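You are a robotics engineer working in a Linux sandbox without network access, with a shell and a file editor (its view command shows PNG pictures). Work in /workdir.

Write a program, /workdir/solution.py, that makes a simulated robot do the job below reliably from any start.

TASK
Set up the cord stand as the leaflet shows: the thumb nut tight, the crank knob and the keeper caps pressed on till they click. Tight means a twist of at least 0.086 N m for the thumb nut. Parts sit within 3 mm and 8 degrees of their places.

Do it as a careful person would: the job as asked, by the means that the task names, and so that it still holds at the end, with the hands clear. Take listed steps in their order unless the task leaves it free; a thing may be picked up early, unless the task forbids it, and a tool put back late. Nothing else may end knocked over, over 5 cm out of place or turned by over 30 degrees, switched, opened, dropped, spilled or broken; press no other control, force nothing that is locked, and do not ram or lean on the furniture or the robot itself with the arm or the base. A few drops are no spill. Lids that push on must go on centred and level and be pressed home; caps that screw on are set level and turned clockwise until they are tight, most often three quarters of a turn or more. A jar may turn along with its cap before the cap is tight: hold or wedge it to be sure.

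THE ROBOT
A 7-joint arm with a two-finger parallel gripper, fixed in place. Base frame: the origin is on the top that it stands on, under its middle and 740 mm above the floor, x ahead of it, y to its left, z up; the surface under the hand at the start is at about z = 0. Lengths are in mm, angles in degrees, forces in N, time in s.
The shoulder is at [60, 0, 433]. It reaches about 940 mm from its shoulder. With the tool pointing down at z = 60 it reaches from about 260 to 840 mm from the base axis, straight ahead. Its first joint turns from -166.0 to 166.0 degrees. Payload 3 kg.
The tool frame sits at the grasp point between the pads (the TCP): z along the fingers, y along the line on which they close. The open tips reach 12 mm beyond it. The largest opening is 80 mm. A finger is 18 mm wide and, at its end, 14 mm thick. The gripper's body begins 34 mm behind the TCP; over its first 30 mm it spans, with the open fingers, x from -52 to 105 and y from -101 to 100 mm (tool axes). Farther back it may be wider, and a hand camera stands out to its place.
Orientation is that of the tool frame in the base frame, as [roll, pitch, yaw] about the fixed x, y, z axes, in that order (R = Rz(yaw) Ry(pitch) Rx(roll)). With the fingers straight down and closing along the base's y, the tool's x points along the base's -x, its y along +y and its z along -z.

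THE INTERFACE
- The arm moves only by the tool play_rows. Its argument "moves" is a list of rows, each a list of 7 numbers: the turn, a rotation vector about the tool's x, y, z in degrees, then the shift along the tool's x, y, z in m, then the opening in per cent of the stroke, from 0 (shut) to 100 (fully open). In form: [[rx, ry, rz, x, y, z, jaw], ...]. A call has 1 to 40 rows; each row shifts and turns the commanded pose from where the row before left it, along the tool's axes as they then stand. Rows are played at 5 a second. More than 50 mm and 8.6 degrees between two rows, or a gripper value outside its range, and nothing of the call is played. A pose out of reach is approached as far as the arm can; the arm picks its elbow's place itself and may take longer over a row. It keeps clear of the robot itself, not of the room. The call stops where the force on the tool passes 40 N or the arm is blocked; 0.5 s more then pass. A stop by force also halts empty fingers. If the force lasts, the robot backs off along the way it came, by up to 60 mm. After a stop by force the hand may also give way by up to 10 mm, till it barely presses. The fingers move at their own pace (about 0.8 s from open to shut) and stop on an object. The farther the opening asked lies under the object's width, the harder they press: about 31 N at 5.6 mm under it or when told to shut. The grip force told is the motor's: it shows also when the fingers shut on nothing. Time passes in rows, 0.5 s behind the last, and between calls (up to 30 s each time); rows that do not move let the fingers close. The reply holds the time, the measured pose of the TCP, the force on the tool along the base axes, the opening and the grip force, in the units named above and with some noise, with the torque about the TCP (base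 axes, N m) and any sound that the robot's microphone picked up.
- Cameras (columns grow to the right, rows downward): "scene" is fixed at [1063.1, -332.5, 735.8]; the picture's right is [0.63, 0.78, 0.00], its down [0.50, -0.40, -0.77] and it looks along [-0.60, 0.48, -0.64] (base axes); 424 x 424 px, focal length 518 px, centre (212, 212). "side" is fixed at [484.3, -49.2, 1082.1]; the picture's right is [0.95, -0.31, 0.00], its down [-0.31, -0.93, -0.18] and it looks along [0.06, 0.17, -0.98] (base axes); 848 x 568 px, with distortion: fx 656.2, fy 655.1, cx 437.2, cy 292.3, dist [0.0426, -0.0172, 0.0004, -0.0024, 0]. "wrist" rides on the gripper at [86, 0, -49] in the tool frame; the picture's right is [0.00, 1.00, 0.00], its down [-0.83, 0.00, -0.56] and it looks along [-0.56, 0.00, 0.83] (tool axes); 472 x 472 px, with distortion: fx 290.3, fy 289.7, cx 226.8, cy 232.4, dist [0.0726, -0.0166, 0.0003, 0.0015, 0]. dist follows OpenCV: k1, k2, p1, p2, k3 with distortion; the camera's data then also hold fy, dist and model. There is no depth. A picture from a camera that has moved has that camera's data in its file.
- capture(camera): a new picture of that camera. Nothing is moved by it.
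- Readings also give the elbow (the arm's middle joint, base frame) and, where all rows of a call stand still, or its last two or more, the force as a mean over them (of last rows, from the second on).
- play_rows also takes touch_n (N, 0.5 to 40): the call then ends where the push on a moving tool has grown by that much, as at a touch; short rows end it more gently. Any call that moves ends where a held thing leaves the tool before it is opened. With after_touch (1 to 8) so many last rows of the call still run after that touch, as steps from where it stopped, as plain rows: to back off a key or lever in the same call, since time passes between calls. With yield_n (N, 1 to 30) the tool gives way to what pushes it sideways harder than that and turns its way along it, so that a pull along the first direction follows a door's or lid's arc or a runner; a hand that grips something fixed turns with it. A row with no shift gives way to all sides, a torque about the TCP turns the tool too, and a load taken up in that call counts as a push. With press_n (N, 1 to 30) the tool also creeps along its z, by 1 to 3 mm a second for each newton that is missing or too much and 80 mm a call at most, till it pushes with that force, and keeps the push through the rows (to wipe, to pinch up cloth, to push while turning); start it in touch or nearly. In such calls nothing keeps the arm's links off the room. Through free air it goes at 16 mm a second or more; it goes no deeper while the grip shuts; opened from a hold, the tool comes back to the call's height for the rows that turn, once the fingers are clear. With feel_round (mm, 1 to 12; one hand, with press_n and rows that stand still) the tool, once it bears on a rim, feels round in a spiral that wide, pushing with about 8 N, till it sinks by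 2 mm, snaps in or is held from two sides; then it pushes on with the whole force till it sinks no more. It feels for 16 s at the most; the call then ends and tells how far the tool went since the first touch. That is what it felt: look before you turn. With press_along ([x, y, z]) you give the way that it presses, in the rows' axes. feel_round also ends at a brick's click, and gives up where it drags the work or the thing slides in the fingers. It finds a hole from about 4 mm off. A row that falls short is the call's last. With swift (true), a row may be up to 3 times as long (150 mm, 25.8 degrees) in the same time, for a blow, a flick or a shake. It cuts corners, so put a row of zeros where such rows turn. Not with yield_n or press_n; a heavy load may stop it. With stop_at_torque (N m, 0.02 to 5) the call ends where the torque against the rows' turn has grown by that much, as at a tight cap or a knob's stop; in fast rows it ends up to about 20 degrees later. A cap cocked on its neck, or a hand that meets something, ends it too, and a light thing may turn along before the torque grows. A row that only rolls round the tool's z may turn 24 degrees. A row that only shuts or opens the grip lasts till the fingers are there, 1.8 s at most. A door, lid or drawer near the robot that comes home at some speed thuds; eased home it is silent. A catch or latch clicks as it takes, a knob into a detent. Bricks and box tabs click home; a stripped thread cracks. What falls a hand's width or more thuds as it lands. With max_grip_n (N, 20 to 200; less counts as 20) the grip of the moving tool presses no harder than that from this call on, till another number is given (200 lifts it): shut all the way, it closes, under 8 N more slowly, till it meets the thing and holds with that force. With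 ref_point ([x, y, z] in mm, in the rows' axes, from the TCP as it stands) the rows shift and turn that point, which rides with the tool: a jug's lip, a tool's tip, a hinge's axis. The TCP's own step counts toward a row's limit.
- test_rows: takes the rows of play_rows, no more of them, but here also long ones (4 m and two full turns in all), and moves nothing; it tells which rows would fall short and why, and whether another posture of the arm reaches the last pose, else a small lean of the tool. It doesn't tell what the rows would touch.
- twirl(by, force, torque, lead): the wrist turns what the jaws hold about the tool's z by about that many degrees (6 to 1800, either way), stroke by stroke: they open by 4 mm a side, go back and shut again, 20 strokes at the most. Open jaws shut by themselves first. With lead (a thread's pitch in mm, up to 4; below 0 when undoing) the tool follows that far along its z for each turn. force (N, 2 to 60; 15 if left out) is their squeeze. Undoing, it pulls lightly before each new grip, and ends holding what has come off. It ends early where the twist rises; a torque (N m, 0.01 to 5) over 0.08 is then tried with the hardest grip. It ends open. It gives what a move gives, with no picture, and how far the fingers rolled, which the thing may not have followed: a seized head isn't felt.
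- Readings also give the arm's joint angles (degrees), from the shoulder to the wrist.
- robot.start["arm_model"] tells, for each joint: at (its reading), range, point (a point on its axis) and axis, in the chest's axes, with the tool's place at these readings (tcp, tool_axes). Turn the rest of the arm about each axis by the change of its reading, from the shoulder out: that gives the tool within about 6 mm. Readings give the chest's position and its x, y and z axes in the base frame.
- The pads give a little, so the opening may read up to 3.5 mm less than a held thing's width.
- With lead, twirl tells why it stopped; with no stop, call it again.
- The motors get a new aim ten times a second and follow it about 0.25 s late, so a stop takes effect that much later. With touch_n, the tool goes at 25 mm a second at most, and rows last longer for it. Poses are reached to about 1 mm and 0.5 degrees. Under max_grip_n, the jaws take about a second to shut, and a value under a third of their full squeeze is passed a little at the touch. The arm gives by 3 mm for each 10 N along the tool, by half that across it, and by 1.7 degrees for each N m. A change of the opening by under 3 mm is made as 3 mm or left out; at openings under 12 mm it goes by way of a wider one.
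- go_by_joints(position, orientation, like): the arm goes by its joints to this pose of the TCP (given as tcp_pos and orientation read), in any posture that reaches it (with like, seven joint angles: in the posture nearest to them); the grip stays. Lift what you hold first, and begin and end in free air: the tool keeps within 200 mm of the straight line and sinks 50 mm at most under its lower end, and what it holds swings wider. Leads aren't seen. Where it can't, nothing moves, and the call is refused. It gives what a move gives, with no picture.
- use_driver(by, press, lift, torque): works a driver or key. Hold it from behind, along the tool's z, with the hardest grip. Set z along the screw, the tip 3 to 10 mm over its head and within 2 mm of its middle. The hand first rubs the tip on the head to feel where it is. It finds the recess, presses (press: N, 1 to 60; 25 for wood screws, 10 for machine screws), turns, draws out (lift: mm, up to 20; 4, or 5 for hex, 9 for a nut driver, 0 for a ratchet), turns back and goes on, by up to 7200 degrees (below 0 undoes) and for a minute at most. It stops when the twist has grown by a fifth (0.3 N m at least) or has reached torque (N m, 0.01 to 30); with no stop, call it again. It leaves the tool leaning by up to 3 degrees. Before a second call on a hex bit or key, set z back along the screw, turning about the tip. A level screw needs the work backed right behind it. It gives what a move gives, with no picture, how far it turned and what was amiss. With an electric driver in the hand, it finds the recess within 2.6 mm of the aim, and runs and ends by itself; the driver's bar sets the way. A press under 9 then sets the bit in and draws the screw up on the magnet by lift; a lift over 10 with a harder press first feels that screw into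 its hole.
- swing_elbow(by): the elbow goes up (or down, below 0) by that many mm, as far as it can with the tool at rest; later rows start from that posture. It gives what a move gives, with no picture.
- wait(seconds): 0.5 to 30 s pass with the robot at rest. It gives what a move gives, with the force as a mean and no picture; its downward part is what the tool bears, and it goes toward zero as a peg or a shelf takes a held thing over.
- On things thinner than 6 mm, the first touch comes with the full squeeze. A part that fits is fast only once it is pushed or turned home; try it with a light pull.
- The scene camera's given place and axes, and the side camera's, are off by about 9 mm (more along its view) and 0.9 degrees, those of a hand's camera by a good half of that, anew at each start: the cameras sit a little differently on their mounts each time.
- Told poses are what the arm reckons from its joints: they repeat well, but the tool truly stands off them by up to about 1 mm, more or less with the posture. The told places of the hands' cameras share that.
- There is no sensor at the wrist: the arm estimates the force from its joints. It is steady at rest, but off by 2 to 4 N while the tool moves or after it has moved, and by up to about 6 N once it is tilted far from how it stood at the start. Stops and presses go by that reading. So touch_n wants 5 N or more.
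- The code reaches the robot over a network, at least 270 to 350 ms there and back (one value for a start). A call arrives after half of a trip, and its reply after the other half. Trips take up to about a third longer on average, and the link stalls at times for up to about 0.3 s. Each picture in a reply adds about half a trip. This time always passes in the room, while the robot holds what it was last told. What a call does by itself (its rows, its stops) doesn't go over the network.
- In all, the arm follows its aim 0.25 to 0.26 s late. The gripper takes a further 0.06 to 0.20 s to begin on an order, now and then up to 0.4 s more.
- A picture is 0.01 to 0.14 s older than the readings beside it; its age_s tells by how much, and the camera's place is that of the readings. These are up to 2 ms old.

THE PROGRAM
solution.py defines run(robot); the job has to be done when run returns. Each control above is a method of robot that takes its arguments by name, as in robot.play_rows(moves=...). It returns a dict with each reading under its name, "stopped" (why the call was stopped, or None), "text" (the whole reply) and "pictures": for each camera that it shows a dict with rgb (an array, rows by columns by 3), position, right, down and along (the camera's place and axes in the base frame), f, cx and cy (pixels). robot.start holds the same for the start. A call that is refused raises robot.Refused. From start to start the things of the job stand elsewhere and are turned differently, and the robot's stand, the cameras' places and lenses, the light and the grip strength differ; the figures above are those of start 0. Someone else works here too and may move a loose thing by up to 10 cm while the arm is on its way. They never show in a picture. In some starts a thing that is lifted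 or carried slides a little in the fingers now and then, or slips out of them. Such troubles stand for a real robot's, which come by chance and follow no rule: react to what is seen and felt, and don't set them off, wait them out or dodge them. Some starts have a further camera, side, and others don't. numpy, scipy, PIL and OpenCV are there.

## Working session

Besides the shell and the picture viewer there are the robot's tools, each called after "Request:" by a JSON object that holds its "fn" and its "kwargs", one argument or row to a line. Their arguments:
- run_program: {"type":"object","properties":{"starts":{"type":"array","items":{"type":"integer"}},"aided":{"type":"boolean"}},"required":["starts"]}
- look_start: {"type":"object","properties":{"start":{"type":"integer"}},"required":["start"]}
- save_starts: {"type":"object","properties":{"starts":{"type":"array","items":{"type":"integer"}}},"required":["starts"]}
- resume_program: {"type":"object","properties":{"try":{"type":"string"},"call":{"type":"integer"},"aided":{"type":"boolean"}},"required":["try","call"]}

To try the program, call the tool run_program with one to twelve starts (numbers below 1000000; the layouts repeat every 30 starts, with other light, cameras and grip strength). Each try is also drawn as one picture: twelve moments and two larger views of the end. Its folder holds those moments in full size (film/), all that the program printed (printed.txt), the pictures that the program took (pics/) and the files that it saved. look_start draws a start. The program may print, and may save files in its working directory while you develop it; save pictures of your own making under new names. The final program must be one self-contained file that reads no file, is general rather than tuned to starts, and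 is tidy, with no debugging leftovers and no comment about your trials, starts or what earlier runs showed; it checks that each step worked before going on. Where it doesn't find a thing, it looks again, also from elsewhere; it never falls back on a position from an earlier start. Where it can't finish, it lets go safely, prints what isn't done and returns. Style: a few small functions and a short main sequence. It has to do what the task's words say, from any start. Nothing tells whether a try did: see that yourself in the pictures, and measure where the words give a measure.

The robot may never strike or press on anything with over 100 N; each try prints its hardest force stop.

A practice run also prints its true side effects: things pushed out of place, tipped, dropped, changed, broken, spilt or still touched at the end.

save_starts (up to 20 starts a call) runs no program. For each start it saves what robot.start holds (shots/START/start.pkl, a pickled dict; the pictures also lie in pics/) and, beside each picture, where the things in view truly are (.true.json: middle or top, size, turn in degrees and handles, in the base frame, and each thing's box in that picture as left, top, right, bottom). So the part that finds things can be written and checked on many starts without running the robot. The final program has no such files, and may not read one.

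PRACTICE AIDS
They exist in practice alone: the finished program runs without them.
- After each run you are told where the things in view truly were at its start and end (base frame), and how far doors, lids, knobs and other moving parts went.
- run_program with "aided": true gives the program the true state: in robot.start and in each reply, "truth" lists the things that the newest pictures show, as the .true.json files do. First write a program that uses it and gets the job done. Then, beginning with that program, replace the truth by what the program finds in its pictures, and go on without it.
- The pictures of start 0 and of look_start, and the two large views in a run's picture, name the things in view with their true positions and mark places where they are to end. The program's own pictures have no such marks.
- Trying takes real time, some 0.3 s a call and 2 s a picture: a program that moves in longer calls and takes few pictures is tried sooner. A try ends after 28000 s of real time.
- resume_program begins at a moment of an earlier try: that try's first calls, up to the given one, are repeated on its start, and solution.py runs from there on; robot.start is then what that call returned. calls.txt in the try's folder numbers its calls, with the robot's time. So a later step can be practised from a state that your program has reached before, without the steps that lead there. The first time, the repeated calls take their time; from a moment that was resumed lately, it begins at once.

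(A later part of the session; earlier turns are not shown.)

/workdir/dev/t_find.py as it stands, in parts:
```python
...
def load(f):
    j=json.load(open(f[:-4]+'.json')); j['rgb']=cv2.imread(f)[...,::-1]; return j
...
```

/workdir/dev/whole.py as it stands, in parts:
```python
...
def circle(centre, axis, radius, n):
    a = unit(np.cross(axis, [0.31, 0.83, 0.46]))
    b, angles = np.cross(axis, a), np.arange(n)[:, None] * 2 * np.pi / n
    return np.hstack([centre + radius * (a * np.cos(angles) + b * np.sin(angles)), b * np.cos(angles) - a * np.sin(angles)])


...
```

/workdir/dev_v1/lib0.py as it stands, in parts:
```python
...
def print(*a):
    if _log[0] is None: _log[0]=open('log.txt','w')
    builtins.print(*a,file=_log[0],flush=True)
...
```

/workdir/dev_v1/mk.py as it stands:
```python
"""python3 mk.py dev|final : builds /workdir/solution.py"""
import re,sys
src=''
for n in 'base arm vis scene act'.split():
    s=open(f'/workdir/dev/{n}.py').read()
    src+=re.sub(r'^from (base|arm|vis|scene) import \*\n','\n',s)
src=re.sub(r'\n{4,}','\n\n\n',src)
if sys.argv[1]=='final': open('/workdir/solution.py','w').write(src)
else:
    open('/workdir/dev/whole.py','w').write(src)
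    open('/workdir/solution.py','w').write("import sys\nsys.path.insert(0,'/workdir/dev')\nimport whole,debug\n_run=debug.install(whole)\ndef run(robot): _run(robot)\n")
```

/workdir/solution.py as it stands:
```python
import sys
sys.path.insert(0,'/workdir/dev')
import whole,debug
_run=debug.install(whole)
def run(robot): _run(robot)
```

Request:
{"fn": "run_program", "kwargs": {
  "starts": [337,340,341,342,345,346,347,352,354,357,359,339],
  "aided": true
}}

```text
start 337: the program ran to its end; ended at 1916 s after 1003 calls; force stops 0; side effects: none; picture: runs/070_start337/film.png
truly, at the start (base frame, mm): cord spool middle [737.0, 269.0, 37.0], turned -135.0 degrees; guide eye middle [689.0, 308.0, 33.0], turned -45.0 degrees; tension disc middle [376.0, 2.0, 19.0], turned -135.0 degrees; cord spool middle [692.0, 198.0, 37.0], turned -135.0 degrees; guide eye middle [640.0, 258.0, 33.0], turned -45.0 degrees; tension disc middle [337.0, -37.0, 19.0], turned -135.0 degrees; tension spring middle [266.0, -80.0, 5.0], turned -45.0 degrees; measuring wheel middle [415.0, -80.0, 21.0], turned -135.0 degrees; pinch roller middle [180.0, 30.0, 7.0], turned -17.0 degrees; thumb nut middle [479.0, 257.0, 10.0], turned 0.0 degrees; crank knob middle [218.0, -43.0, 8.0], turned -176.0 degrees; keeper cap middle [670.0, 500.0, 8.0], turned -170.0 degrees; keeper cap middle [683.0, 397.0, 8.0], turned 13.0 degrees; keeper cap middle [383.0, 143.0, 17.0], turned -116.0 degrees; cord stand base middle [516.0, 113.0, 51.0], turned -135.0 degrees; cord stand parts board middle [516.0, 113.0, 10.0], turned -135.0 degrees
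truly, at the end (base frame, mm): cord spool middle [613.0, 155.0, 51.0], turned -135.0 degrees; guide eye middle [566.0, 121.0, 47.0], turned -135.0 degrees; tension disc middle [516.0, 112.0, 52.0], turned -150.0 degrees; cord spool middle [559.0, 210.0, 51.0], turned -135.0 degrees; guide eye middle [524.0, 163.0, 47.0], turned 45.0 degrees; tension disc middle [516.0, 112.0, 58.0], turned -135.0 degrees; tension spring middle [516.0, 112.0, 69.0], turned 62.0 degrees; measuring wheel middle [475.0, 43.0, 61.0], turned -135.0 degrees; pinch roller middle [437.0, 81.0, 56.0], turned -59.0 degrees; thumb nut middle [515.0, 112.0, 83.0], turned -80.0 degrees; crank knob middle [455.0, 23.0, 74.0], turned -93.0 degrees; keeper cap middle [474.0, 43.0, 81.0], turned -162.0 degrees; keeper cap middle [559.0, 210.0, 88.0], turned 28.0 degrees; keeper cap middle [613.0, 156.0, 88.0], turned -131.0 degrees; cord stand base middle [517.0, 113.0, 51.0], turned -135.0 degrees; cord stand parts board middle [517.0, 113.0, 10.0], turned -135.0 degrees
spring: the fingers did not find the part
spring: the part is no longer there
The cord stand is set up.
CHECK ok

start 340: the program ran to its end; ended at 1830 s after 901 calls; force stops 0; side effects: none; picture: runs/070_start340/film.png
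truly, at the start (base frame, mm): cord spool middle [778.0, 309.0, 37.0], turned 36.0 degrees; guide eye middle [689.0, 379.0, 33.0], turned -45.0 degrees; tension disc middle [376.0, 72.0, 19.0], turned -135.0 degrees; cord spool middle [658.0, 134.0, 33.0], turned -153.0 degrees; guide eye middle [640.0, 329.0, 33.0], turned -45.0 degrees; tension disc middle [337.0, 33.0, 19.0], turned -135.0 degrees; tension spring middle [254.0, -22.0, 8.0], turned -13.0 degrees; measuring wheel middle [433.0, -32.0, 21.0], turned 94.0 degrees; pinch roller middle [171.0, 105.0, 7.0], turned -154.0 degrees; thumb nut middle [481.0, 388.0, 7.0], turned -41.0 degrees; crank knob middle [299.0, 16.0, 17.0], turned -87.0 degrees; keeper cap middle [656.0, 419.0, 17.0], turned 176.0 degrees; keeper cap middle [601.0, 501.0, 8.0], turned -38.0 degrees; keeper cap middle [522.0, 414.0, 8.0], turned -154.0 degrees; cord stand leaflet middle [707.0, -7.0, 133.0], turned -135.0 degrees; blue cloth middle [394.0, -287.0, 22.0], its own corners [[397.0, -321.0, 9.0], [298.0, -390.0, 10.0], [393.0, -363.0, 25.0], [396.0, -176.0, 1.0]], 21% lying open
truly, at the end (base frame, mm): cord spool middle [612.0, 226.0, 51.0], turned 21.0 degrees; guide eye middle [566.0, 191.0, 47.0], turned 45.0 degrees; tension disc middle [515.0, 183.0, 52.0], turned -120.0 degrees; cord spool middle [559.0, 280.0, 51.0], turned 12.0 degrees; guide eye middle [523.0, 234.0, 47.0], turned 45.0 degrees; tension disc middle [514.0, 182.0, 58.0], turned -105.0 degrees; tension spring middle [515.0, 182.0, 69.0], turned -35.0 degrees; measuring wheel middle [474.0, 113.0, 61.0], turned -135.0 degrees; pinch roller middle [436.0, 152.0, 56.0], turned -48.0 degrees; thumb nut middle [515.0, 183.0, 83.0], turned -60.0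 degrees; crank knob middle [454.0, 94.0, 74.0], turned -14.0 degrees; keeper cap middle [612.0, 226.0, 88.0], turned -124.0 degrees; keeper cap middle [474.0, 113.0, 81.0], turned -173.0 degrees; keeper cap middle [559.0, 280.0, 88.0], turned 179.0 degrees; cord stand base middle [516.0, 184.0, 51.0], turned -135.0 degrees; cord stand parts board middle [516.0, 184.0, 10.0], turned -135.0 degrees
The cord stand is set up.
CHECK ok

start 341: the program ran to its end; ended at 2031 s after 1032 calls; force stops 0; side effects: none; picture: runs/070_start341/film.png
truly, at the start (base frame, mm): cord spool middle [830.0, 229.0, 33.0], turned -151.0 degrees; guide eye middle [689.0, 308.0, 33.0], turned -45.0 degrees; tension disc middle [376.0, 2.0, 19.0], turned -135.0 degrees; cord spool middle [671.0, 81.0, 34.0], turned 55.0 degrees; guide eye middle [640.0, 258.0, 33.0], turned -45.0 degrees; tension disc middle [337.0, -37.0, 19.0], turned -135.0 degrees; tension spring middle [216.0, -163.0, 8.0], turned 35.0 degrees; measuring wheel middle [415.0, -80.0, 21.0], turned -135.0 degrees; pinch roller middle [236.0, -3.0, 16.0], turned -37.0 degrees; thumb nut middle [371.0, 220.0, 7.0], turned -65.0 degrees; crank knob middle [213.0, 52.0, 8.0], turned 127.0 degrees; keeper cap middle [564.0, 435.0, 8.0], turned -31.0 degrees; keeper cap middle [558.0, 372.0, 8.0], turned -86.0 degrees; keeper cap middle [374.0, 285.0, 8.0], turned 177.0 degrees; cord stand base middle [516.0, 113.0, 51.0], turned -135.0 degrees; cord stand parts board middle [516.0, 113.0, 10.0], turned -135.0 degrees
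truly, at the end (base frame, mm): cord spool middle [559.0, 209.0, 51.0], turned -111.0 degrees; guide eye middle [566.0, 121.0, 47.0], turned -135.0 degrees; tension disc middle [515.0, 113.0, 52.0], turned -105.0 degrees; cord spool middle [612.0, 156.0, 51.0], turned 24.0 degrees; guide eye middle [523.0, 163.0, 47.0], turned 45.0 degrees; tension disc middle [515.0, 113.0, 58.0], turned -105.0 degrees; tension spring middle [515.0, 112.0, 69.0], turned 84.0 degrees; measuring wheel middle [474.0, 43.0, 61.0], turned -135.0 degrees; pinch roller middle [435.0, 81.0, 56.0], turned -94.0 degrees; thumb nut middle [515.0, 112.0, 83.0], turned -162.0 degrees; crank knob middle [454.0, 23.0, 74.0], turned -94.0 degrees; keeper cap middle [612.0, 156.0, 88.0], turned -61.0 degrees; keeper cap middle [559.0, 210.0, 88.0], turned 157.0 degrees; keeper cap middle [474.0, 43.0, 81.0], turned 177.0 degrees; cord stand base middle [516.0, 113.0, 51.0], turned -135.0 degrees; cord stand parts board middle [516.0, 113.0, 10.0], turned -135.0 degrees
spring: the part has slipped
cord spool: the part has slipped
The cord stand is set up.
CHECK ok

start 342: the program ran to its end; ended at 1739 s after 925 calls; force stops 0; side effects: none; picture: runs/070_start342/film.png
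truly, at the start (base frame, mm): cord spool middle [771.0, 355.0, 37.0], turned -60.0 degrees; guide eye middle [689.0, 378.0, 33.0], turned -45.0 degrees; tension disc middle [376.0, 72.0, 19.0], turned -135.0 degrees; cord spool middle [772.0, 234.0, 32.0], turned 47.0 degrees; guide eye middle [640.0, 329.0, 33.0], turned -45.0 degrees; tension disc middle [337.0, 33.0, 19.0], turned -135.0 degrees; tension spring middle [286.0, 25.0, 17.0], turned 40.0 degrees; measuring wheel middle [429.0, -21.0, 21.0], turned -14.0 degrees; pinch roller middle [232.0, -79.0, 7.0], turned 41.0 degrees; thumb nut middle [399.0, 209.0, 16.0], turned -137.0 degrees; crank knob middle [228.0, 139.0, 8.0], turned -4.0 degrees; keeper cap middle [586.0, 443.0, 8.0], turned -158.0 degrees; keeper cap middle [707.0, 423.0, 17.0], turned -176.0 degrees; keeper cap middle [466.0, 332.0, 10.0], turned 51.0 degrees
truly, at the end (base frame, mm): cord spool middle [612.0, 226.0, 51.0], turned -15.0 degrees; guide eye middle [566.0, 191.0, 47.0], turned 45.0 degrees; tension disc middle [515.0, 183.0, 52.0], turned -120.0 degrees; cord spool middle [558.0, 280.0, 51.0], turned -178.0 degrees; guide eye middle [523.0, 234.0, 47.0], turned 45.0 degrees; tension disc middle [514.0, 183.0, 58.0], turned -92.0 degrees; tension spring middle [515.0, 182.0, 69.0], turned 28.0 degrees; measuring wheel middle [474.0, 113.0, 61.0], turned -134.0 degrees; pinch roller middle [435.0, 151.0, 56.0], turned -7.0 degrees; thumb nut middle [515.0, 182.0, 83.0], turned -177.0 degrees; crank knob middle [454.0, 93.0, 74.0], turned -50.0 degrees; keeper cap middle [474.0, 113.0, 81.0], turned 112.0 degrees; keeper cap middle [612.0, 226.0, 88.0], turned -162.0 degrees; keeper cap middle [559.0, 280.0, 88.0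], turned 62.0 degrees; cord stand base middle [516.0, 184.0, 51.0], turned -135.0 degrees; cord stand parts board middle [516.0, 184.0, 10.0], turned -135.0 degrees
thumb nut: the part has slipped
The cord stand is set up.
CHECK ok

start 345: the program ran to its end; ended at 1671 s after 842 calls; force stops 0; side effects: none; picture: runs/070_start345/film.png
truly, at the start (base frame, mm): cord spool middle [369.0, 17.0, 37.0], turned -46.0 degrees; guide eye middle [329.0, -18.0, 33.0], turned 45.0 degrees; tension disc middle [635.0, -331.0, 19.0], turned -45.0 degrees; cord spool middle [439.0, -15.0, 37.0], turned -45.0 degrees; guide eye middle [378.0, -67.0, 33.0], turned 45.0 degrees; tension disc middle [674.0, -370.0, 19.0], turned -45.0 degrees; tension spring middle [581.0, -517.0, 8.0], turned 105.0 degrees; measuring wheel middle [716.0, -292.0, 21.0], turned -45.0 degrees; pinch roller middle [733.0, -432.0, 7.0], turned 123.0 degrees; thumb nut middle [491.0, -397.0, 7.0], turned 141.0 degrees; crank knob middle [574.0, -457.0, 8.0], turned 56.0 degrees; keeper cap middle [216.0, -19.0, 8.0], turned -95.0 degrees; keeper cap middle [276.0, -21.0, 17.0], turned -3.0 degrees; keeper cap middle [257.0, -203.0, 8.0], turned 117.0 degrees
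truly, at the end (base frame, mm): cord spool middle [428.0, -149.0, 51.0], turned -16.0 degrees; guide eye middle [474.0, -184.0, 47.0], turned -45.0 degrees; tension disc middle [525.0, -193.0, 58.0], turned -30.0 degrees; cord spool middle [481.0, -95.0, 51.0], turned -30.0 degrees; guide eye middle [517.0, -142.0, 47.0], turned -45.0 degrees; tension disc middle [525.0, -193.0, 52.0], turned 0.0 degrees; tension spring middle [526.0, -193.0, 69.0], turned 156.0 degrees; measuring wheel middle [594.0, -233.0, 61.0], turned -45.0 degrees; pinch roller middle [556.0, -272.0, 56.0], turned 174.0 degrees; thumb nut middle [525.0, -193.0, 83.0], turned 135.0 degrees; crank knob middle [614.0, -253.0, 74.0], turned -169.0 degrees; keeper cap middle [428.0, -149.0, 88.0], turned -154.0 degrees; keeper cap middle [481.0, -95.0, 88.0], turned 0.0 degrees; keeper cap middle [594.0, -234.0, 81.0], turned 132.0 degrees; cord stand base middle [524.0, -191.0, 51.0], turned -45.0 degrees; cord stand parts board middle [524.0, -191.0, 10.0], turned -45.0 degrees
keeper cap: the part is no longer there
The cord stand is set up.
CHECK ok

start 346: the program ran to its end; ended at 1705 s after 888 calls; force stops 0; side effects: none; picture: runs/070_start346/film.png
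truly, at the start (base frame, mm): cord spool middle [310.0, -710.0, 37.0], turned 168.0 degrees; guide eye middle [343.0, -654.0, 33.0], turned -135.0 degrees; tension disc middle [37.0, -341.0, 19.0], turned 135.0 degrees; cord spool middle [245.0, -646.0, 37.0], turned 173.0 degrees; guide eye middle [293.0, -605.0, 33.0], turned -135.0 degrees; tension disc middle [-2.0, -302.0, 19.0], turned 135.0 degrees; tension spring middle [68.0, -269.0, 17.0], turned 128.0 degrees; measuring wheel middle [-71.0, -406.0, 21.0], turned 53.0 degrees; pinch roller middle [-83.0, -172.0, 7.0], turned 117.0 degrees; thumb nut middle [191.0, -264.0, 7.0], turned -69.0 degrees; crank knob middle [-20.0, -199.0, 8.0], turned 162.0 degrees; keeper cap middle [445.0, -507.0, 8.0], turned 134.0 degrees; keeper cap middle [510.0, -567.0, 8.0], turned 29.0 degrees; keeper cap middle [333.0, -432.0, 8.0], turned 171.0 degrees; cord stand base middle [148.0, -481.0, 51.0], turned 135.0 degrees; cord stand parts board middle [148.0, -481.0, 10.0], turned 135.0 degrees
truly, at the end (base frame, mm): cord spool middle [244.0, -524.0, 51.0], turned -178.0 degrees; guide eye middle [156.0, -531.0, 47.0], turned 135.0 degrees; tension disc middle [147.0, -479.0, 52.0], turned 135.0 degrees; cord spool middle [191.0, -578.0, 51.0], turned -157.0 degrees; guide eye middle [198.0, -488.0, 47.0], turned -45.0 degrees; tension disc middle [147.0, -479.0, 58.0], turned 135.0 degrees; tension spring middle [147.0, -479.0, 69.0], turned -173.0 degrees; measuring wheel middle [78.0, -439.0, 61.0], turned 132.0 degrees; pinch roller middle [115.0, -400.0, 56.0], turned 137.0 degrees; thumb nut middle [147.0, -480.0, 83.0], turned 166.0 degrees; crank knob middle [59.0, -418.0, 74.0], turned 170.0 degrees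; keeper cap middle [78.0, -439.0, 81.0], turned 19.0 degrees; keeper cap middle [245.0, -524.0, 88.0], turned 14.0 degrees; keeper cap middle [191.0, -577.0, 88.0], turned 141.0 degrees; cord stand base middle [148.0, -481.0, 51.0], turned 135.0 degrees; cord stand parts board middle [148.0, -481.0, 10.0], turned 135.0 degrees
keeper cap: the part has slipped
The cord stand is set up.
CHECK ok

start 347: the program ran to its end; ended at 1936 s after 983 calls; force stops 0; side effects: none; picture: runs/070_start347/film.png
truly, at the start (base frame, mm): cord spool middle [212.0, 285.0, 37.0], turned -72.0 degrees; guide eye middle [245.0, 220.0, 33.0], turned 90.0 degrees; tension disc middle [683.0, 215.0, 19.0], turned 0.0 degrees; cord spool middle [320.0, 265.0, 37.0], turned -89.0 degrees; guide eye middle [315.0, 220.0, 33.0], turned 90.0 degrees; tension disc middle [738.0, 215.0, 19.0], turned 0.0 degrees; tension spring middle [760.0, 41.0, 8.0], turned -176.0 degrees; measuring wheel middle [713.0, 300.0, 21.0], turned 0.0 degrees; pinch roller middle [842.0, 83.0, 7.0], turned -31.0 degrees; thumb nut middle [565.0, 108.0, 11.0], turned -163.0 degrees; crank knob middle [747.0, 128.0, 17.0], turned -79.0 degrees; keeper cap middle [218.0, 101.0, 8.0], turned 125.0 degrees; keeper cap middle [302.0, 49.0, 8.0], turned -3.0 degrees; keeper cap middle [414.0, 104.0, 12.0], turned -83.0 degrees; cord stand leaflet middle [434.0, 517.0, 133.0], turned 0.0 degrees; red runner middle [85.0, 340.0, 20.0], turned 0.0 degrees
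truly, at the end (base frame, mm): cord spool middle [407.0, 198.0, 51.0], turned -102.0 degrees; guide eye middle [465.0, 206.0, 47.0], turned 0.0 degrees; tension disc middle [507.0, 235.0, 52.0], turned 15.0 degrees; cord spool middle [407.0, 274.0, 51.0], turned -89.0 degrees; guide eye middle [465.0, 265.0, 47.0], turned 0.0 degrees; tension disc middle [507.0, 236.0, 58.0], turned 0.0 degrees; tension spring middle [507.0, 236.0, 69.0], turned -145.0 degrees; measuring wheel middle [585.0, 256.0, 61.0], turned 1.0 degrees; pinch roller middle [585.0, 202.0, 56.0], turned 54.0 degrees; thumb nut middle [507.0, 236.0, 83.0], turned -9.0 degrees; crank knob middle [613.0, 256.0, 74.0], turned -134.0 degrees; keeper cap middle [407.0, 198.0, 88.0], turned 56.0 degrees; keeper cap middle [585.0, 256.0, 81.0], turned 12.0 degrees; keeper cap middle [407.0, 274.0, 88.0], turned -167.0 degrees; cord stand base middle [505.0, 236.0, 51.0], turned 0.0 degrees; cord stand parts board middle [505.0, 236.0, 10.0], turned 0.0 degrees
thumb nut: the part is no longer there
measuring wheel: the part has slipped
The cord stand is set up.
CHECK ok

start 352: the program ran to its end; ended at 1728 s after 863 calls; force stops 0; side effects: none; picture: runs/070_start352/film.png
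truly, at the start (base frame, mm): cord spool middle [829.0, 269.0, 37.0], turned 176.0 degrees; guide eye middle [725.0, 343.0, 33.0], turned -45.0 degrees; tension disc middle [412.0, 37.0, 19.0], turned -135.0 degrees; cord spool middle [758.0, 204.0, 37.0], turned 106.0 degrees; guide eye middle [675.0, 293.0, 33.0], turned -45.0 degrees; tension disc middle [373.0, -2.0, 19.0], turned -135.0 degrees; tension spring middle [250.0, 0.0, 8.0], turned -80.0 degrees; measuring wheel middle [462.0, -77.0, 21.0], turned 151.0 degrees; pinch roller middle [281.0, 96.0, 7.0], turned 162.0 degrees; thumb nut middle [443.0, 199.0, 16.0], turned 39.0 degrees; crank knob middle [273.0, -71.0, 8.0], turned 23.0 degrees; keeper cap middle [711.0, 414.0, 17.0], turned -53.0 degrees; keeper cap middle [755.0, 453.0, 8.0], turned -78.0 degrees; keeper cap middle [506.0, 355.0, 8.0], turned -20.0 degrees; blue cloth middle [429.0, -323.0, 22.0], its own corners [[432.0, -357.0, 9.0], [333.0, -426.0, 10.0], [428.0, -398.0, 25.0], [431.0, -211.0, 1.0]], 21% lying open; cord stand leaflet middle [711.0, -78.0, 133.0], turned -139.0 degrees
truly, at the end (base frame, mm): cord spool middle [594.0, 245.0, 51.0], turned -116.0 degrees; guide eye middle [602.0, 156.0, 47.0], turned 45.0 degrees; tension disc middle [550.0, 147.0, 52.0], turned -105.0 degrees; cord spool middle [648.0, 191.0, 51.0], turned 111.0 degrees; guide eye middle [559.0, 198.0, 47.0], turned 45.0 degrees; tension disc middle [551.0, 147.0, 58.0], turned -135.0 degrees; tension spring middle [550.0, 147.0, 69.0], turned 4.0 degrees; measuring wheel middle [510.0, 78.0, 61.0], turned -134.0 degrees; pinch roller middle [472.0, 116.0, 56.0], turned 179.0 degrees; thumb nut middle [551.0, 147.0, 83.0], turned 93.0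 degrees; crank knob middle [490.0, 58.0, 74.0], turned -29.0 degrees; keeper cap middle [595.0, 245.0, 88.0], turned -52.0 degrees; keeper cap middle [648.0, 191.0, 88.0], turned -10.0 degrees; keeper cap middle [510.0, 78.0, 81.0], turned -50.0 degrees; cord stand base middle [552.0, 148.0, 51.0], turned -135.0 degrees; cord stand parts board middle [552.0, 148.0, 10.0], turned -135.0 degrees
pinch roller: the part has slipped
The cord stand is set up.
CHECK ok

start 354: the program ran to its end; ended at 1783 s after 909 calls; force stops 0; side effects: none; picture: runs/070_start354/film.png
truly, at the start (base frame, mm): cord spool middle [719.0, -420.0, 33.0], turned -96.0 degrees; guide eye middle [705.0, -270.0, 33.0], turned -90.0 degrees; tension disc middle [267.0, -265.0, 19.0], turned 180.0 degrees; cord spool middle [626.0, -326.0, 37.0], turned -67.0 degrees; guide eye middle [635.0, -270.0, 33.0], turned -90.0 degrees; tension disc middle [212.0, -265.0, 19.0], turned 180.0 degrees; tension spring middle [126.0, -213.0, 8.0], turned 148.0 degrees; measuring wheel middle [237.0, -350.0, 21.0], turned 180.0 degrees; pinch roller middle [218.0, -166.0, 16.0], turned -11.0 degrees; thumb nut middle [395.0, -114.0, 7.0], turned -129.0 degrees; crank knob middle [211.0, -225.0, 17.0], turned -28.0 degrees; keeper cap middle [669.0, -123.0, 8.0], turned 118.0 degrees; keeper cap middle [749.0, -10.0, 8.0], turned -69.0 degrees; keeper cap middle [632.0, -46.0, 8.0], turned 57.0 degrees; cord stand base middle [445.0, -285.0, 51.0], turned 180.0 degrees; cord stand parts board middle [445.0, -285.0, 10.0], turned 180.0 degrees
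truly, at the end (base frame, mm): cord spool middle [543.0, -247.0, 51.0], turned 43.0 degrees; guide eye middle [486.0, -315.0, 47.0], turned 0.0 degrees; tension disc middle [443.0, -285.0, 52.0], turned 180.0 degrees; cord spool middle [544.0, -323.0, 51.0], turned -22.0 degrees; guide eye middle [485.0, -255.0, 47.0], turned 0.0 degrees; tension disc middle [443.0, -285.0, 58.0], turned -150.0 degrees; tension spring middle [444.0, -285.0, 69.0], turned 148.0 degrees; measuring wheel middle [365.0, -306.0, 61.0], turned -180.0 degrees; pinch roller middle [366.0, -251.0, 56.0], turned -10.0 degrees; thumb nut middle [443.0, -285.0, 83.0], turned -179.0 degrees; crank knob middle [337.0, -306.0, 74.0], turned 67.0 degrees; keeper cap middle [543.0, -323.0, 88.0], turned 65.0 degrees; keeper cap middle [365.0, -305.0, 81.0], turned -40.0 degrees; keeper cap middle [543.0, -247.0, 88.0], turned -3.0 degrees; cord stand base middle [445.0, -285.0, 51.0], turned 180.0 degrees; cord stand parts board middle [445.0, -285.0, 10.0], turned 180.0 degrees
guide eye: the part does not go on
The cord stand is set up.
CHECK ok

start 357: the program ran to its end; ended at 1782 s after 919 calls; force stops 0; side effects: none; picture: runs/070_start357/film.png
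truly, at the start (base frame, mm): cord spool middle [392.0, 81.0, 37.0], turned -112.0 degrees; guide eye middle [329.0, -18.0, 33.0], turned 45.0 degrees; tension disc middle [635.0, -331.0, 19.0], turned -45.0 degrees; cord spool middle [595.0, -62.0, 32.0], turned -125.0 degrees; guide eye middle [378.0, -67.0, 33.0], turned 45.0 degrees; tension disc middle [674.0, -370.0, 19.0], turned -45.0 degrees; tension spring middle [718.0, -520.0, 8.0], turned -41.0 degrees; measuring wheel middle [716.0, -292.0, 21.0], turned -45.0 degrees; pinch roller middle [544.0, -470.0, 7.0], turned -10.0 degrees; thumb nut middle [426.0, -319.0, 7.0], turned 167.0 degrees; crank knob middle [700.0, -491.0, 8.0], turned -36.0 degrees; keeper cap middle [263.0, -152.0, 8.0], turned 128.0 degrees; keeper cap middle [245.0, -12.0, 10.0], turned 39.0 degrees; keeper cap middle [303.0, -293.0, 8.0], turned -98.0 degrees; cord stand leaflet middle [661.0, 61.0, 133.0], turned -44.0 degrees; red runner middle [301.0, 180.0, 20.0], turned -45.0 degrees
truly, at the end (base frame, mm): cord spool middle [481.0, -95.0, 51.0], turned -127.0 degrees; guide eye middle [474.0, -184.0, 47.0], turned -45.0 degrees; tension disc middle [524.0, -192.0, 52.0], turned -90.0 degrees; cord spool middle [427.0, -149.0, 51.0], turned -134.0 degrees; guide eye middle [516.0, -142.0, 47.0], turned -45.0 degrees; tension disc middle [524.0, -193.0, 58.0], turned 0.0 degrees; tension spring middle [524.0, -194.0, 69.0], turned -126.0 degrees; measuring wheel middle [593.0, -234.0, 61.0], turned -40.0 degrees; pinch roller middle [555.0, -272.0, 56.0], turned -24.0 degrees; thumb nut middle [524.0, -193.0, 83.0], turned 148.0 degrees; crank knob middle [615.0, -252.0, 74.0], turned 72.0 degrees; keeper cap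 middle [594.0, -234.0, 81.0], turned 143.0 degrees; keeper cap middle [427.0, -149.0, 88.0], turned 58.0 degrees; keeper cap middle [481.0, -95.0, 88.0], turned -68.0 degrees; cord stand base middle [523.0, -191.0, 51.0], turned -45.0 degrees; cord stand parts board middle [523.0, -191.0, 10.0], turned -45.0 degrees
The cord stand is set up.
CHECK ok

start 359: the program ran to its end; ended at 1744 s after 887 calls; force stops 0; side effects: none; picture: runs/070_start359/film.png
truly, at the start (base frame, mm): cord spool middle [165.0, 417.0, 34.0], turned -153.0 degrees; guide eye middle [195.0, 270.0, 33.0], turned 90.0 degrees; tension disc middle [633.0, 265.0, 19.0], turned 0.0 degrees; cord spool middle [274.0, 404.0, 37.0], turned 123.0 degrees; guide eye middle [265.0, 270.0, 33.0], turned 90.0 degrees; tension disc middle [688.0, 265.0, 19.0], turned 0.0 degrees; tension spring middle [799.0, 217.0, 8.0], turned 16.0 degrees; measuring wheel middle [674.0, 395.0, 21.0], turned -167.0 degrees; pinch roller middle [744.0, 242.0, 16.0], turned -49.0 degrees; thumb nut middle [557.0, 157.0, 8.0], turned -25.0 degrees; crank knob middle [693.0, 104.0, 8.0], turned -74.0 degrees; keeper cap middle [195.0, 151.0, 10.0], turned 4.0 degrees; keeper cap middle [229.0, 274.0, 17.0], turned 90.0 degrees; keeper cap middle [325.0, 97.0, 8.0], turned -45.0 degrees; cord stand leaflet middle [424.0, 566.0, 133.0], turned -1.0 degrees; cord stand base middle [455.0, 285.0, 51.0], turned 0.0 degrees
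truly, at the end (base frame, mm): cord spool middle [357.0, 248.0, 51.0], turned -150.0 degrees; guide eye middle [416.0, 256.0, 47.0], turned -180.0 degrees; tension disc middle [457.0, 285.0, 52.0], turned 15.0 degrees; cord spool middle [357.0, 323.0, 51.0], turned 107.0 degrees; guide eye middle [416.0, 315.0, 47.0], turned 180.0 degrees; tension disc middle [458.0, 285.0, 58.0], turned 75.0 degrees; tension spring middle [458.0, 286.0, 69.0], turned 16.0 degrees; measuring wheel middle [535.0, 305.0, 61.0], turned 2.0 degrees; pinch roller middle [536.0, 251.0, 56.0], turned -4.0 degrees; thumb nut middle [457.0, 285.0, 83.0], turned -39.0 degrees; crank knob middle [563.0, 306.0, 74.0], turned -120.0 degrees; keeper cap middle [535.0, 305.0, 81.0], turned -156.0 degrees; keeper cap middle [357.0, 323.0, 88.0], turned 165.0 degrees; keeper cap middle [357.0, 247.0, 88.0], turned -14.0 degrees; cord stand base middle [455.0, 285.0, 51.0], turned 0.0 degrees; cord stand parts board middle [455.0, 285.0, 10.0], turned 0.0 degrees
The cord stand is set up.
CHECK ok

start 339: the program ran to its end; ended at 1717 s after 856 calls; force stops 0; side effects: none; picture: runs/070_start339/film.png
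truly, at the start (base frame, mm): cord spool middle [607.0, 150.0, 37.0], turned -152.0 degrees; guide eye middle [548.0, 166.0, 33.0], turned -45.0 degrees; tension disc middle [235.0, -140.0, 19.0], turned -135.0 degrees; cord spool middle [542.0, -26.0, 37.0], turned 144.0 degrees; guide eye middle [498.0, 117.0, 33.0], turned -45.0 degrees; tension disc middle [196.0, -179.0, 19.0], turned -135.0 degrees; tension spring middle [53.0, -307.0, 8.0], turned -163.0 degrees; measuring wheel middle [274.0, -221.0, 21.0], turned -135.0 degrees; pinch roller middle [52.0, -193.0, 7.0], turned -176.0 degrees; thumb nut middle [313.0, 158.0, 7.0], turned 99.0 degrees; crank knob middle [133.0, -256.0, 8.0], turned -138.0 degrees; keeper cap middle [403.0, 293.0, 8.0], turned -157.0 degrees; keeper cap middle [472.0, 286.0, 8.0], turned -69.0 degrees; keeper cap middle [424.0, 184.0, 17.0], turned 33.0 degrees; red runner middle [746.0, 195.0, 20.0], turned -135.0 degrees
truly, at the end (base frame, mm): cord spool middle [471.0, 15.0, 51.0], turned 163.0 degrees; guide eye middle [424.0, -20.0, 47.0], turned -135.0 degrees; tension disc middle [373.0, -29.0, 52.0], turned -22.0 degrees; cord spool middle [417.0, 69.0, 51.0], turned 144.0 degrees; guide eye middle [382.0, 22.0, 47.0], turned -135.0 degrees; tension disc middle [373.0, -29.0, 58.0], turned 12.0 degrees; tension spring middle [374.0, -29.0, 69.0], turned 15.0 degrees; measuring wheel middle [332.0, -98.0, 61.0], turned -136.0 degrees; pinch roller middle [294.0, -60.0, 56.0], turned -149.0 degrees; thumb nut middle [373.0, -29.0, 83.0], turned 82.0 degrees; crank knob middle [312.0, -118.0, 74.0], turned -100.0 degrees; keeper cap middle [417.0, 68.0, 88.0], turned 158.0 degrees; keeper cap middle [332.0,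 -99.0, 81.0], turned -114.0 degrees; keeper cap middle [471.0, 15.0, 88.0], turned 30.0 degrees; cord stand base middle [375.0, -28.0, 51.0], turned -135.0 degrees; cord stand parts board middle [375.0, -28.0, 10.0], turned -135.0 degrees
The cord stand is set up.
CHECK ok
```

```bash
cd /workdir/dev; sed -n '/^> mount.*crank knob/,$p' ../runs/070_start357/log.txt | grep -E "^> (mount|push|check)|crank |cover.*(knob|wheel)" | sed -E 's/ +/ /g' | cut -c1-130 | head -40; echo; for d in ../runs/06[12459]_start* ../runs/070_start*; do sed -n '/^> check_seated.*crank knob/,$p' $d/log.txt | grep -E "cover.*crank knob@\[108" | head -1 | sed -E 's/.*d=\[ *([-0-9.]+) +([-0-9.]+).*/\2/'; done | sort -n | tr '\n' ' '
```

```text
> mount crank knob 61 [call 461]
 crank 358.5 truth d=[-1. -1.2 6. ] tilt 0 yaw -0
> inspect crank knob@[335.3 -93.2 13. ] t0 az0 [call 476]
 cover 0.49 crank knob@[335.3 -93.2 13. ] t0 az0 truth d=[ 1. 5.9 -5. ] tilt 90 yaw 9
 cover 0.69 crank knob@[335.3 -93.2 13. ] t0 az0 truth d=[ 1. 5.9 -5. ] tilt 90 yaw 9
 cover 0.62 crank knob@[335.3 -93.2 13. ] t0 az0 truth d=[ 1. 5.9 -5. ] tilt 90 yaw 9
 hyp c-14.8 m2.5 t90 | c-10.1 m5.7 t90 | c5.4 m16.3 t29 crank knob@[336.8 -87.7 7.8] t90 az99 truth d=[-0.5 0.3 0.2] tilt 90 yaw 9
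 cover 0.84 crank knob@[336.8 -87.7 8. ] t90 az99 truth d=[-0.5 0.3 -0. ] tilt 90 yaw 9
> set_down crank knob [call 500]
> inspect crank knob@[ 90. -230. 13.] t0 az0 [call 506]
 hyp c-13.4 m2.4 t90 | c-9.4 m4.6 t90 | c2.8 m20.3 t0 crank knob@[ 89.4 -230.8 7.5] t90 az106 truth d=[-1.4 0.1 0.5] tilt 90 yaw 1
 cover 0.77 crank knob@[ 89.4 -230.8 8. ] t90 az106 truth d=[-1.4 0.1 -0. ] tilt 90 yaw 16
> set_down crank knob [call 531]
> inspect crank knob@[ 90. -230. 13.] t0 az0 [call 537]
 hyp c-20.4 m3.4 t0 | c-7.9 m3.6 t180 | c6.0 m20.2 t90 crank knob@[ 90.8 -225. 12.5] t0 az0 truth d=[-1.3 -0.1 0.5] tilt 0 yaw 66
 cover 0.86 crank knob@[ 90.8 -225. 13. ] t0 az0 truth d=[-1.3 -0.1 0. ] tilt 0 yaw 66
> lower crank knob 61 20.00 [0 15 30 45 60 75] [call 562]
> push_home crank knob 61 P([108. 19.3 81. ] y150 l0) [call 567]
> check_seated crank knob 61 [call 574]
 cover 0.44 crank knob@[108. 20. 74.] t0 az0 truth d=[-1.4 0.9 0. ] tilt 0 yaw 117
 cover 0.62 crank knob@[108. 20. 74.] t0 az0 truth d=[-1.4 0.9 0. ] tilt 0 yaw 117
> mount cord spool 23 [call 585]
> push_home cord spool 23 P([-98. 38. 74.5] y-15 l0) [call 615]
> check_seated cord spool 23 [call 617]
> mount cord spool 23 [call 628]
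> push_home cord spool 23 P([-98. -38. 74.5] y60 l0) [call 688]
> check_seated cord spool 23 [call 690]
> mount keeper cap 80 [call 701]
> push_home keeper cap 80 P([-98. 38. 93.5] y135 l0) [call 730]
> check_seated keeper cap 80 [call 733]
> mount keeper cap 80 [call 744]
> push_home keeper cap 80 P([-98. -38. 93.5] y120 l0) [call 841]
> check_seated keeper cap 80 [call 844]
> mount keeper cap 73 [call 855]
> push_home keeper cap 73 P([80. 20. 86.5] y165 l0) [call 901]
> check_seated keeper cap 73 [call 904]

-2.5 -2.3 -1.4 -1.1 -1. -0.9 -0.7 -0.7 -0.6 -0.5 -0.4 -0.4 -0.4 -0.4 -0.3 -0.3 -0.3 -0.3 -0.2 -0.2 -0.2 -0.2 -0.1 -0.1 -0.1 -0. 0.1 0.1 0.1 0.1 0.3 0.3 0.4 0.4 0.5 0.5 0.5 0.5 0.6 0.6 0.6 0.7 0.7 0.7 0.7 0.8 0.8 0.8 0.9 0.9 0.9 0.9 0.9 1. 1. 1. 1. 1.1 1.2 1.2 1.4 1.4 1.5 1.6 1.6 1.6 1.6 1.9 
```

```bash
cd /workdir/runs/069_start279; python3 - <<'E'
import json,numpy as np,cv2,pickle
D=pickle.load(open('data.pkl','rb')); print(D['start']['arm_model']['range'])
out=[]
for n in '000_scene','491_wrist','504_wrist','510_wrist','523_wrist','517_wrist':
    im=cv2.imread(f'pics/{n}.png'); c=json.load(open(f'pics/{n}.json'))
    im=np.uint8(255*(im/255.)**0.6); im=cv2.resize(im,None,fx=600/im.shape[1],fy=600/im.shape[1]); s=600/(424 if 'scene' in n else 472)
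    R=np.array([c['right'],c['down'],c['along']]).T
    def pr(P):
        d=(P-c['position'])@R; ok=d[:,2]>20
        k=np.array(c.get('dist',[0]*5)); x=d[ok,:2]/d[ok,2:]; r2=(x*x).sum(1,keepdims=True); ok2=r2[:,0]<2
        return (s*(x*(1+k[0]*r2+k[1]*r2*r2)*c['f']+[c['cx'],c['cy']]))[ok2]
    t=np.linspace(-1,1,40)
    for z,col in (100,(0,255,255)),(75,(255,255,0)):
        x0,x1,y=-200,140,140
        P=np.vstack([np.c_[(x0+x1)/2+t*(x1-x0)/2,0*t+sg*y,0*t+z] for sg in(1,-1)]+[np.c_[0*t+x,t*y,0*t+z] for x in(x0,x1)])
        for u,v in pr(P): cv2.circle(im,(int(u),int(v)),1,col,-1)
    for u,v in pr(np.c_[110*np.cos(t*np.pi),110*np.sin(t*np.pi),0*t]): cv2.circle(im,(int(u),int(v)),1,(0,0,255),-1)
    out.append(im)
cv2.imwrite('/tmp/plat.png',np.vstack([np.hstack(out[:3]),np.hstack(out[3:])]))
E
```

```text
[[-164.0, 164.0], [-99.0, 99.0], [-164.0, 164.0], [6.0, 174.0], [-164.0, 164.0], [-33.0, 179.0], [-209.0, 119.0]]
```

View /tmp/plat.png

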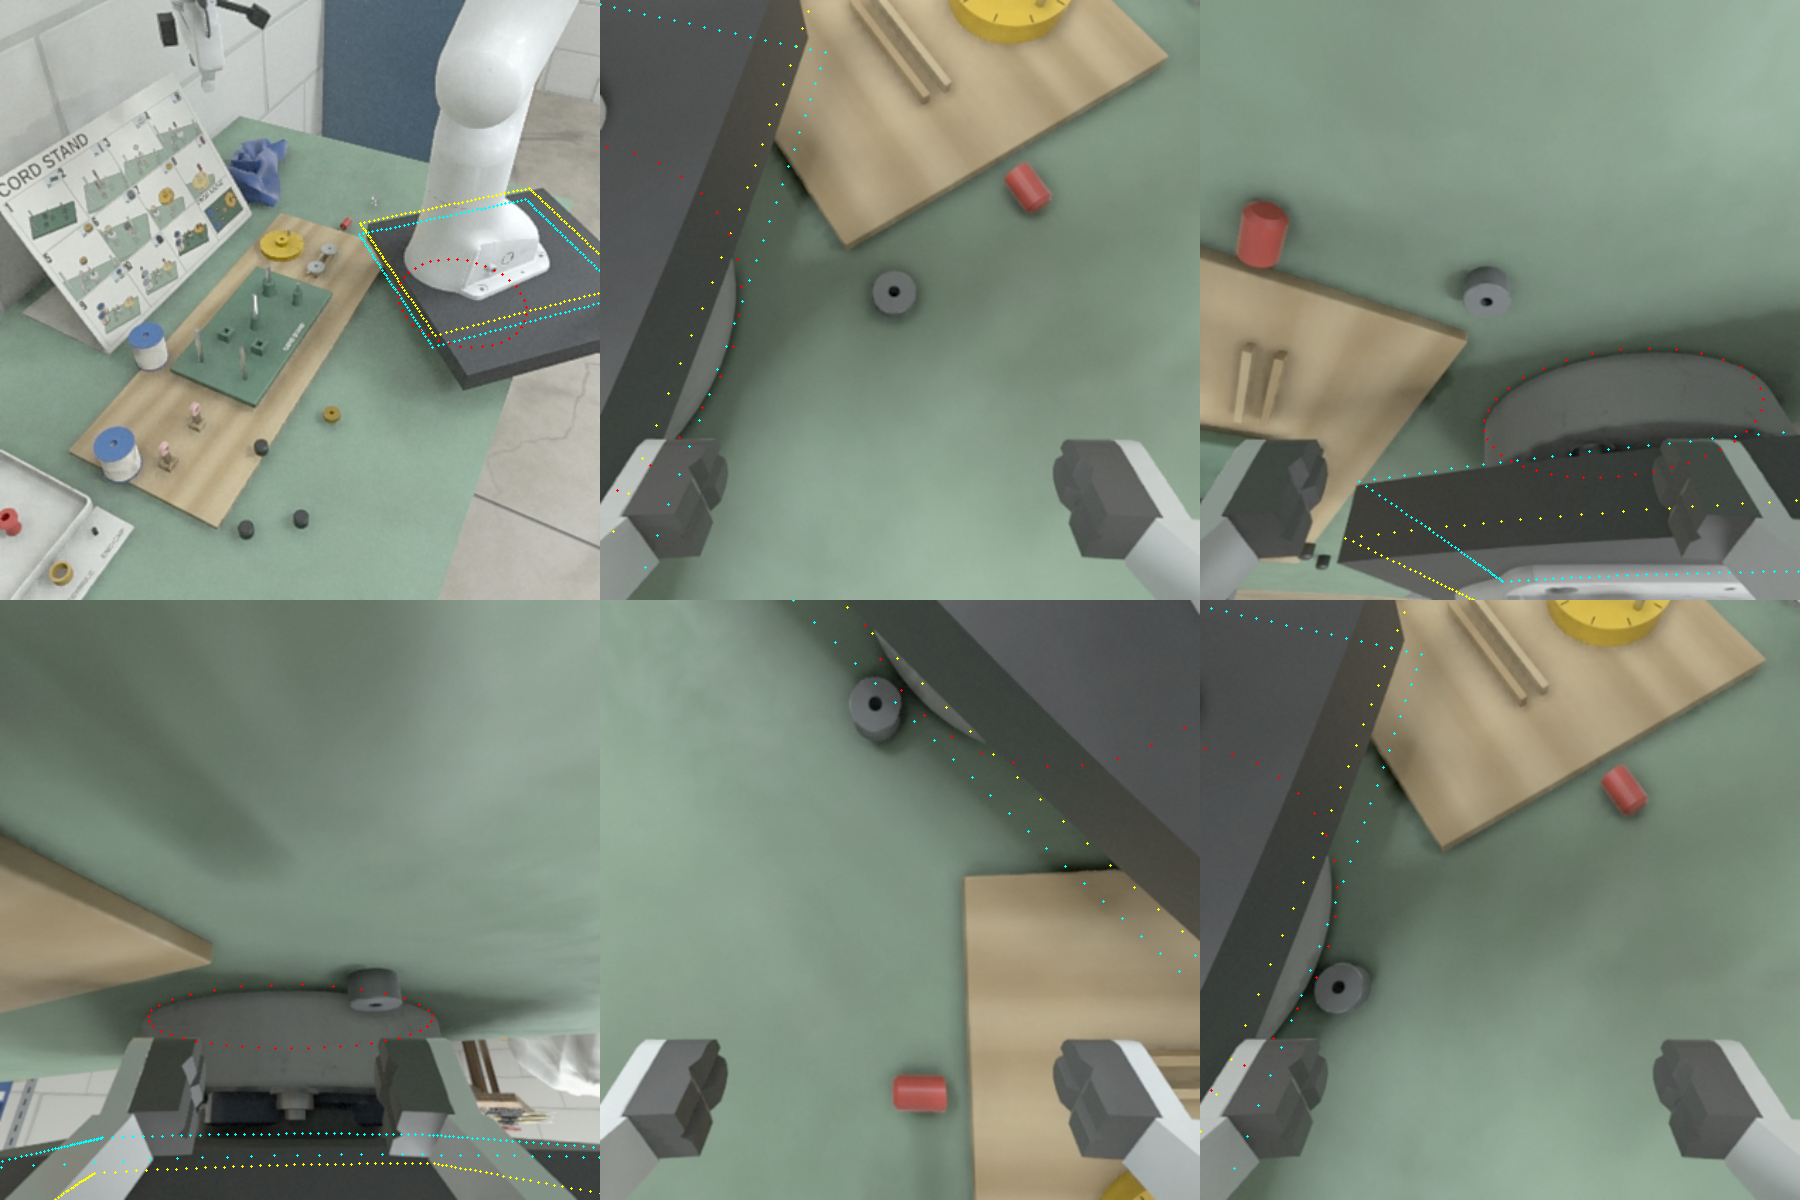

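```bash
cd /workdir; python3 - <<'E'
import json,numpy as np,glob
def ray(n,u,v,run='runs/069_start279'):
    import cv2
    c=json.load(open(f'{run}/pics/{n}.json')); R=np.array([c['right'],c['down'],c['along']]).T
    x=cv2.undistortPoints(np.array([[[(u-c['cx'])/c['f'],(v-c['cy'])/c['f']]]]),np.eye(3),np.array(c.get('dist',[0.]*5)))[0,0]
    d=R@np.r_[x,1]; return np.array(c['position']),d/np.linalg.norm(d)
def tri(*rs):
    A=sum(np.eye(3)-np.outer(d,d) for p,d in rs); b=sum((np.eye(3)-np.outer(d,d))@p for p,d in rs); return np.linalg.solve(A,b).round()
s=600/472
print('low corner',tri(ray('491_wrist',208/s,38/s),ray('504_wrist',155/s,485/s)))
p,d=ray('504_wrist',138/s,562/s); print('top corner',(p+d*(100-p[2])/d[2]).round())
s=600/424
for u,v in (464,378),(360,222),(543,188):
    p,d=ray('000_scene',u/s,v/s); print((p+d*(100-p[2])/d[2]).round())
# layouts
L={}
for f in glob.glob('shots/*/pics/*.true.json')+glob.glob('shots/*/*.true.json'):
    n=int(f.split('/')[1])%30
    T=json.load(open(f)); T=T if isinstance(T,list) else T.get('things',T)
    for t in T:
        k=t['name'].split()[-1]; c=t.get('centre') or t.get('middle')
        if k in('spool','knob','cap','wheel','roller','spring','nut') and not any(np.hypot(c[0]-o[1],c[1]-o[2])<8 for o in L.setdefault(n,[])): L[n].append((k,c[0],c[1]))
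print(len(L),[len(v) for v in L.values()])
import pickle; pickle.dump(L,open('/tmp/L.pkl','wb'))
E
grep -h "NEW" runs/06[1245]_start*/log.txt runs/070_start*/log.txt | wc -l; for d in runs/06[1245]_start* runs/070_start*; do grep -B2 "take TROUBLE the part is no longer there" $d/log.txt | grep -E "cover" | tail -1 | sed -E 's/ +/ /g; s/ t[0-9]+ az[-0-9]+//' | cut -c1-100; done
```

```text
low corner [ 151. -128.   71.]
top corner [ 170. -100.  100.]
[140. 222. 100.]
[ 139. -144.  100.]
[-225. -133.  100.]
30 [10, 10, 10, 10, 10, 10, 10, 10, 10, 10, 10, 10, 10, 10, 10, 10, 10, 10, 10, 10, 10, 10, 10, 10, 10, 10, 10, 10, 10, 10]
341
 cover 0.00 thumb nut@[ -13.9 -184.1 6.5] truth d=[-64.7 0.8 0.5] tilt 0 yaw 174
 cover 0.00 pinch roller@[ 0.6 -200.1 7. ] truth d=[70.1 -6.6 0. ] tilt 0 yaw 97
 cover 0.00 spring@[227.9 -85.3 17. ] truth d=[-68.7 11. 0. ] tilt 0 yaw 78
 cover 0.00 thumb nut@[ 123.4 -183.1 6.5] truth d=[64. 15.9 0.5] tilt 0 yaw 160
 cover 0.00 pinch roller@[ 229. -153.9 7. ] truth d=[-58.1 -25.5 0. ] tilt 0 yaw -31
 cover 0.00 crank knob@[287.5 -52.8 17. ] truth d=[-59.5 8.1 -0. ] tilt 90 yaw 160
 cover 0.00 spring@[ 214.7 -104.4 17. ] truth d=[45.3 49.3 0. ] tilt 2 yaw -56
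 cover 0.00 pinch roller@[ 0.9 -199.9 7. ] truth d=[-93.5 11.9 0. ] tilt 0 yaw 98
 cover 0.00 spring@[206.9 -93. 17. ] truth d=[71.2 39.3 0. ] tilt 0 yaw -24
 cover 0.00 thumb nut@[ 161.5 -179.2 6.5] truth d=[-51. -73.1 0.5] tilt 0 yaw -69
 cover 0.00 crank knob@[ 3.7 -205.8 13. ] truth d=[ 5.6 -74.5 0. ] tilt 0 yaw 111
 cover 0.00 spring@[ 317.8 -107.4 8. ] truth d=[ 46.1 -64.5 0. ] tilt 0 yaw 58
 cover 0.00 spring@[ -1.8 -233.9 6. ] truth d=[ -9.4 -84.5 -1. ] tilt 90 yaw 151
 cover 0.00 keeper cap@[-294.5 -54.4 17.8] truth d=[ 53.1 -10.6 -0.8] tilt 0 yaw 42
 cover 0.00 thumb nut@[ 60.5 -226.2 6.5] truth d=[70.7 7.3 0.5] tilt 0 yaw 13
```

```bash
cd /workdir/dev && python3 mk.py final && wc -l /workdir/solution.py && cat inject.json; ls /workdir
```

```text
undefined: set() lines 1356 longest 126
eye [(0, 0, 0, 44, 8), (51, 50, -40, 40, 18), (44, 50, -32, 45, 8)]
1356 /workdir/solution.py
{}
dev
dev_v1
pics
runs
shots
solution.py
start0
```

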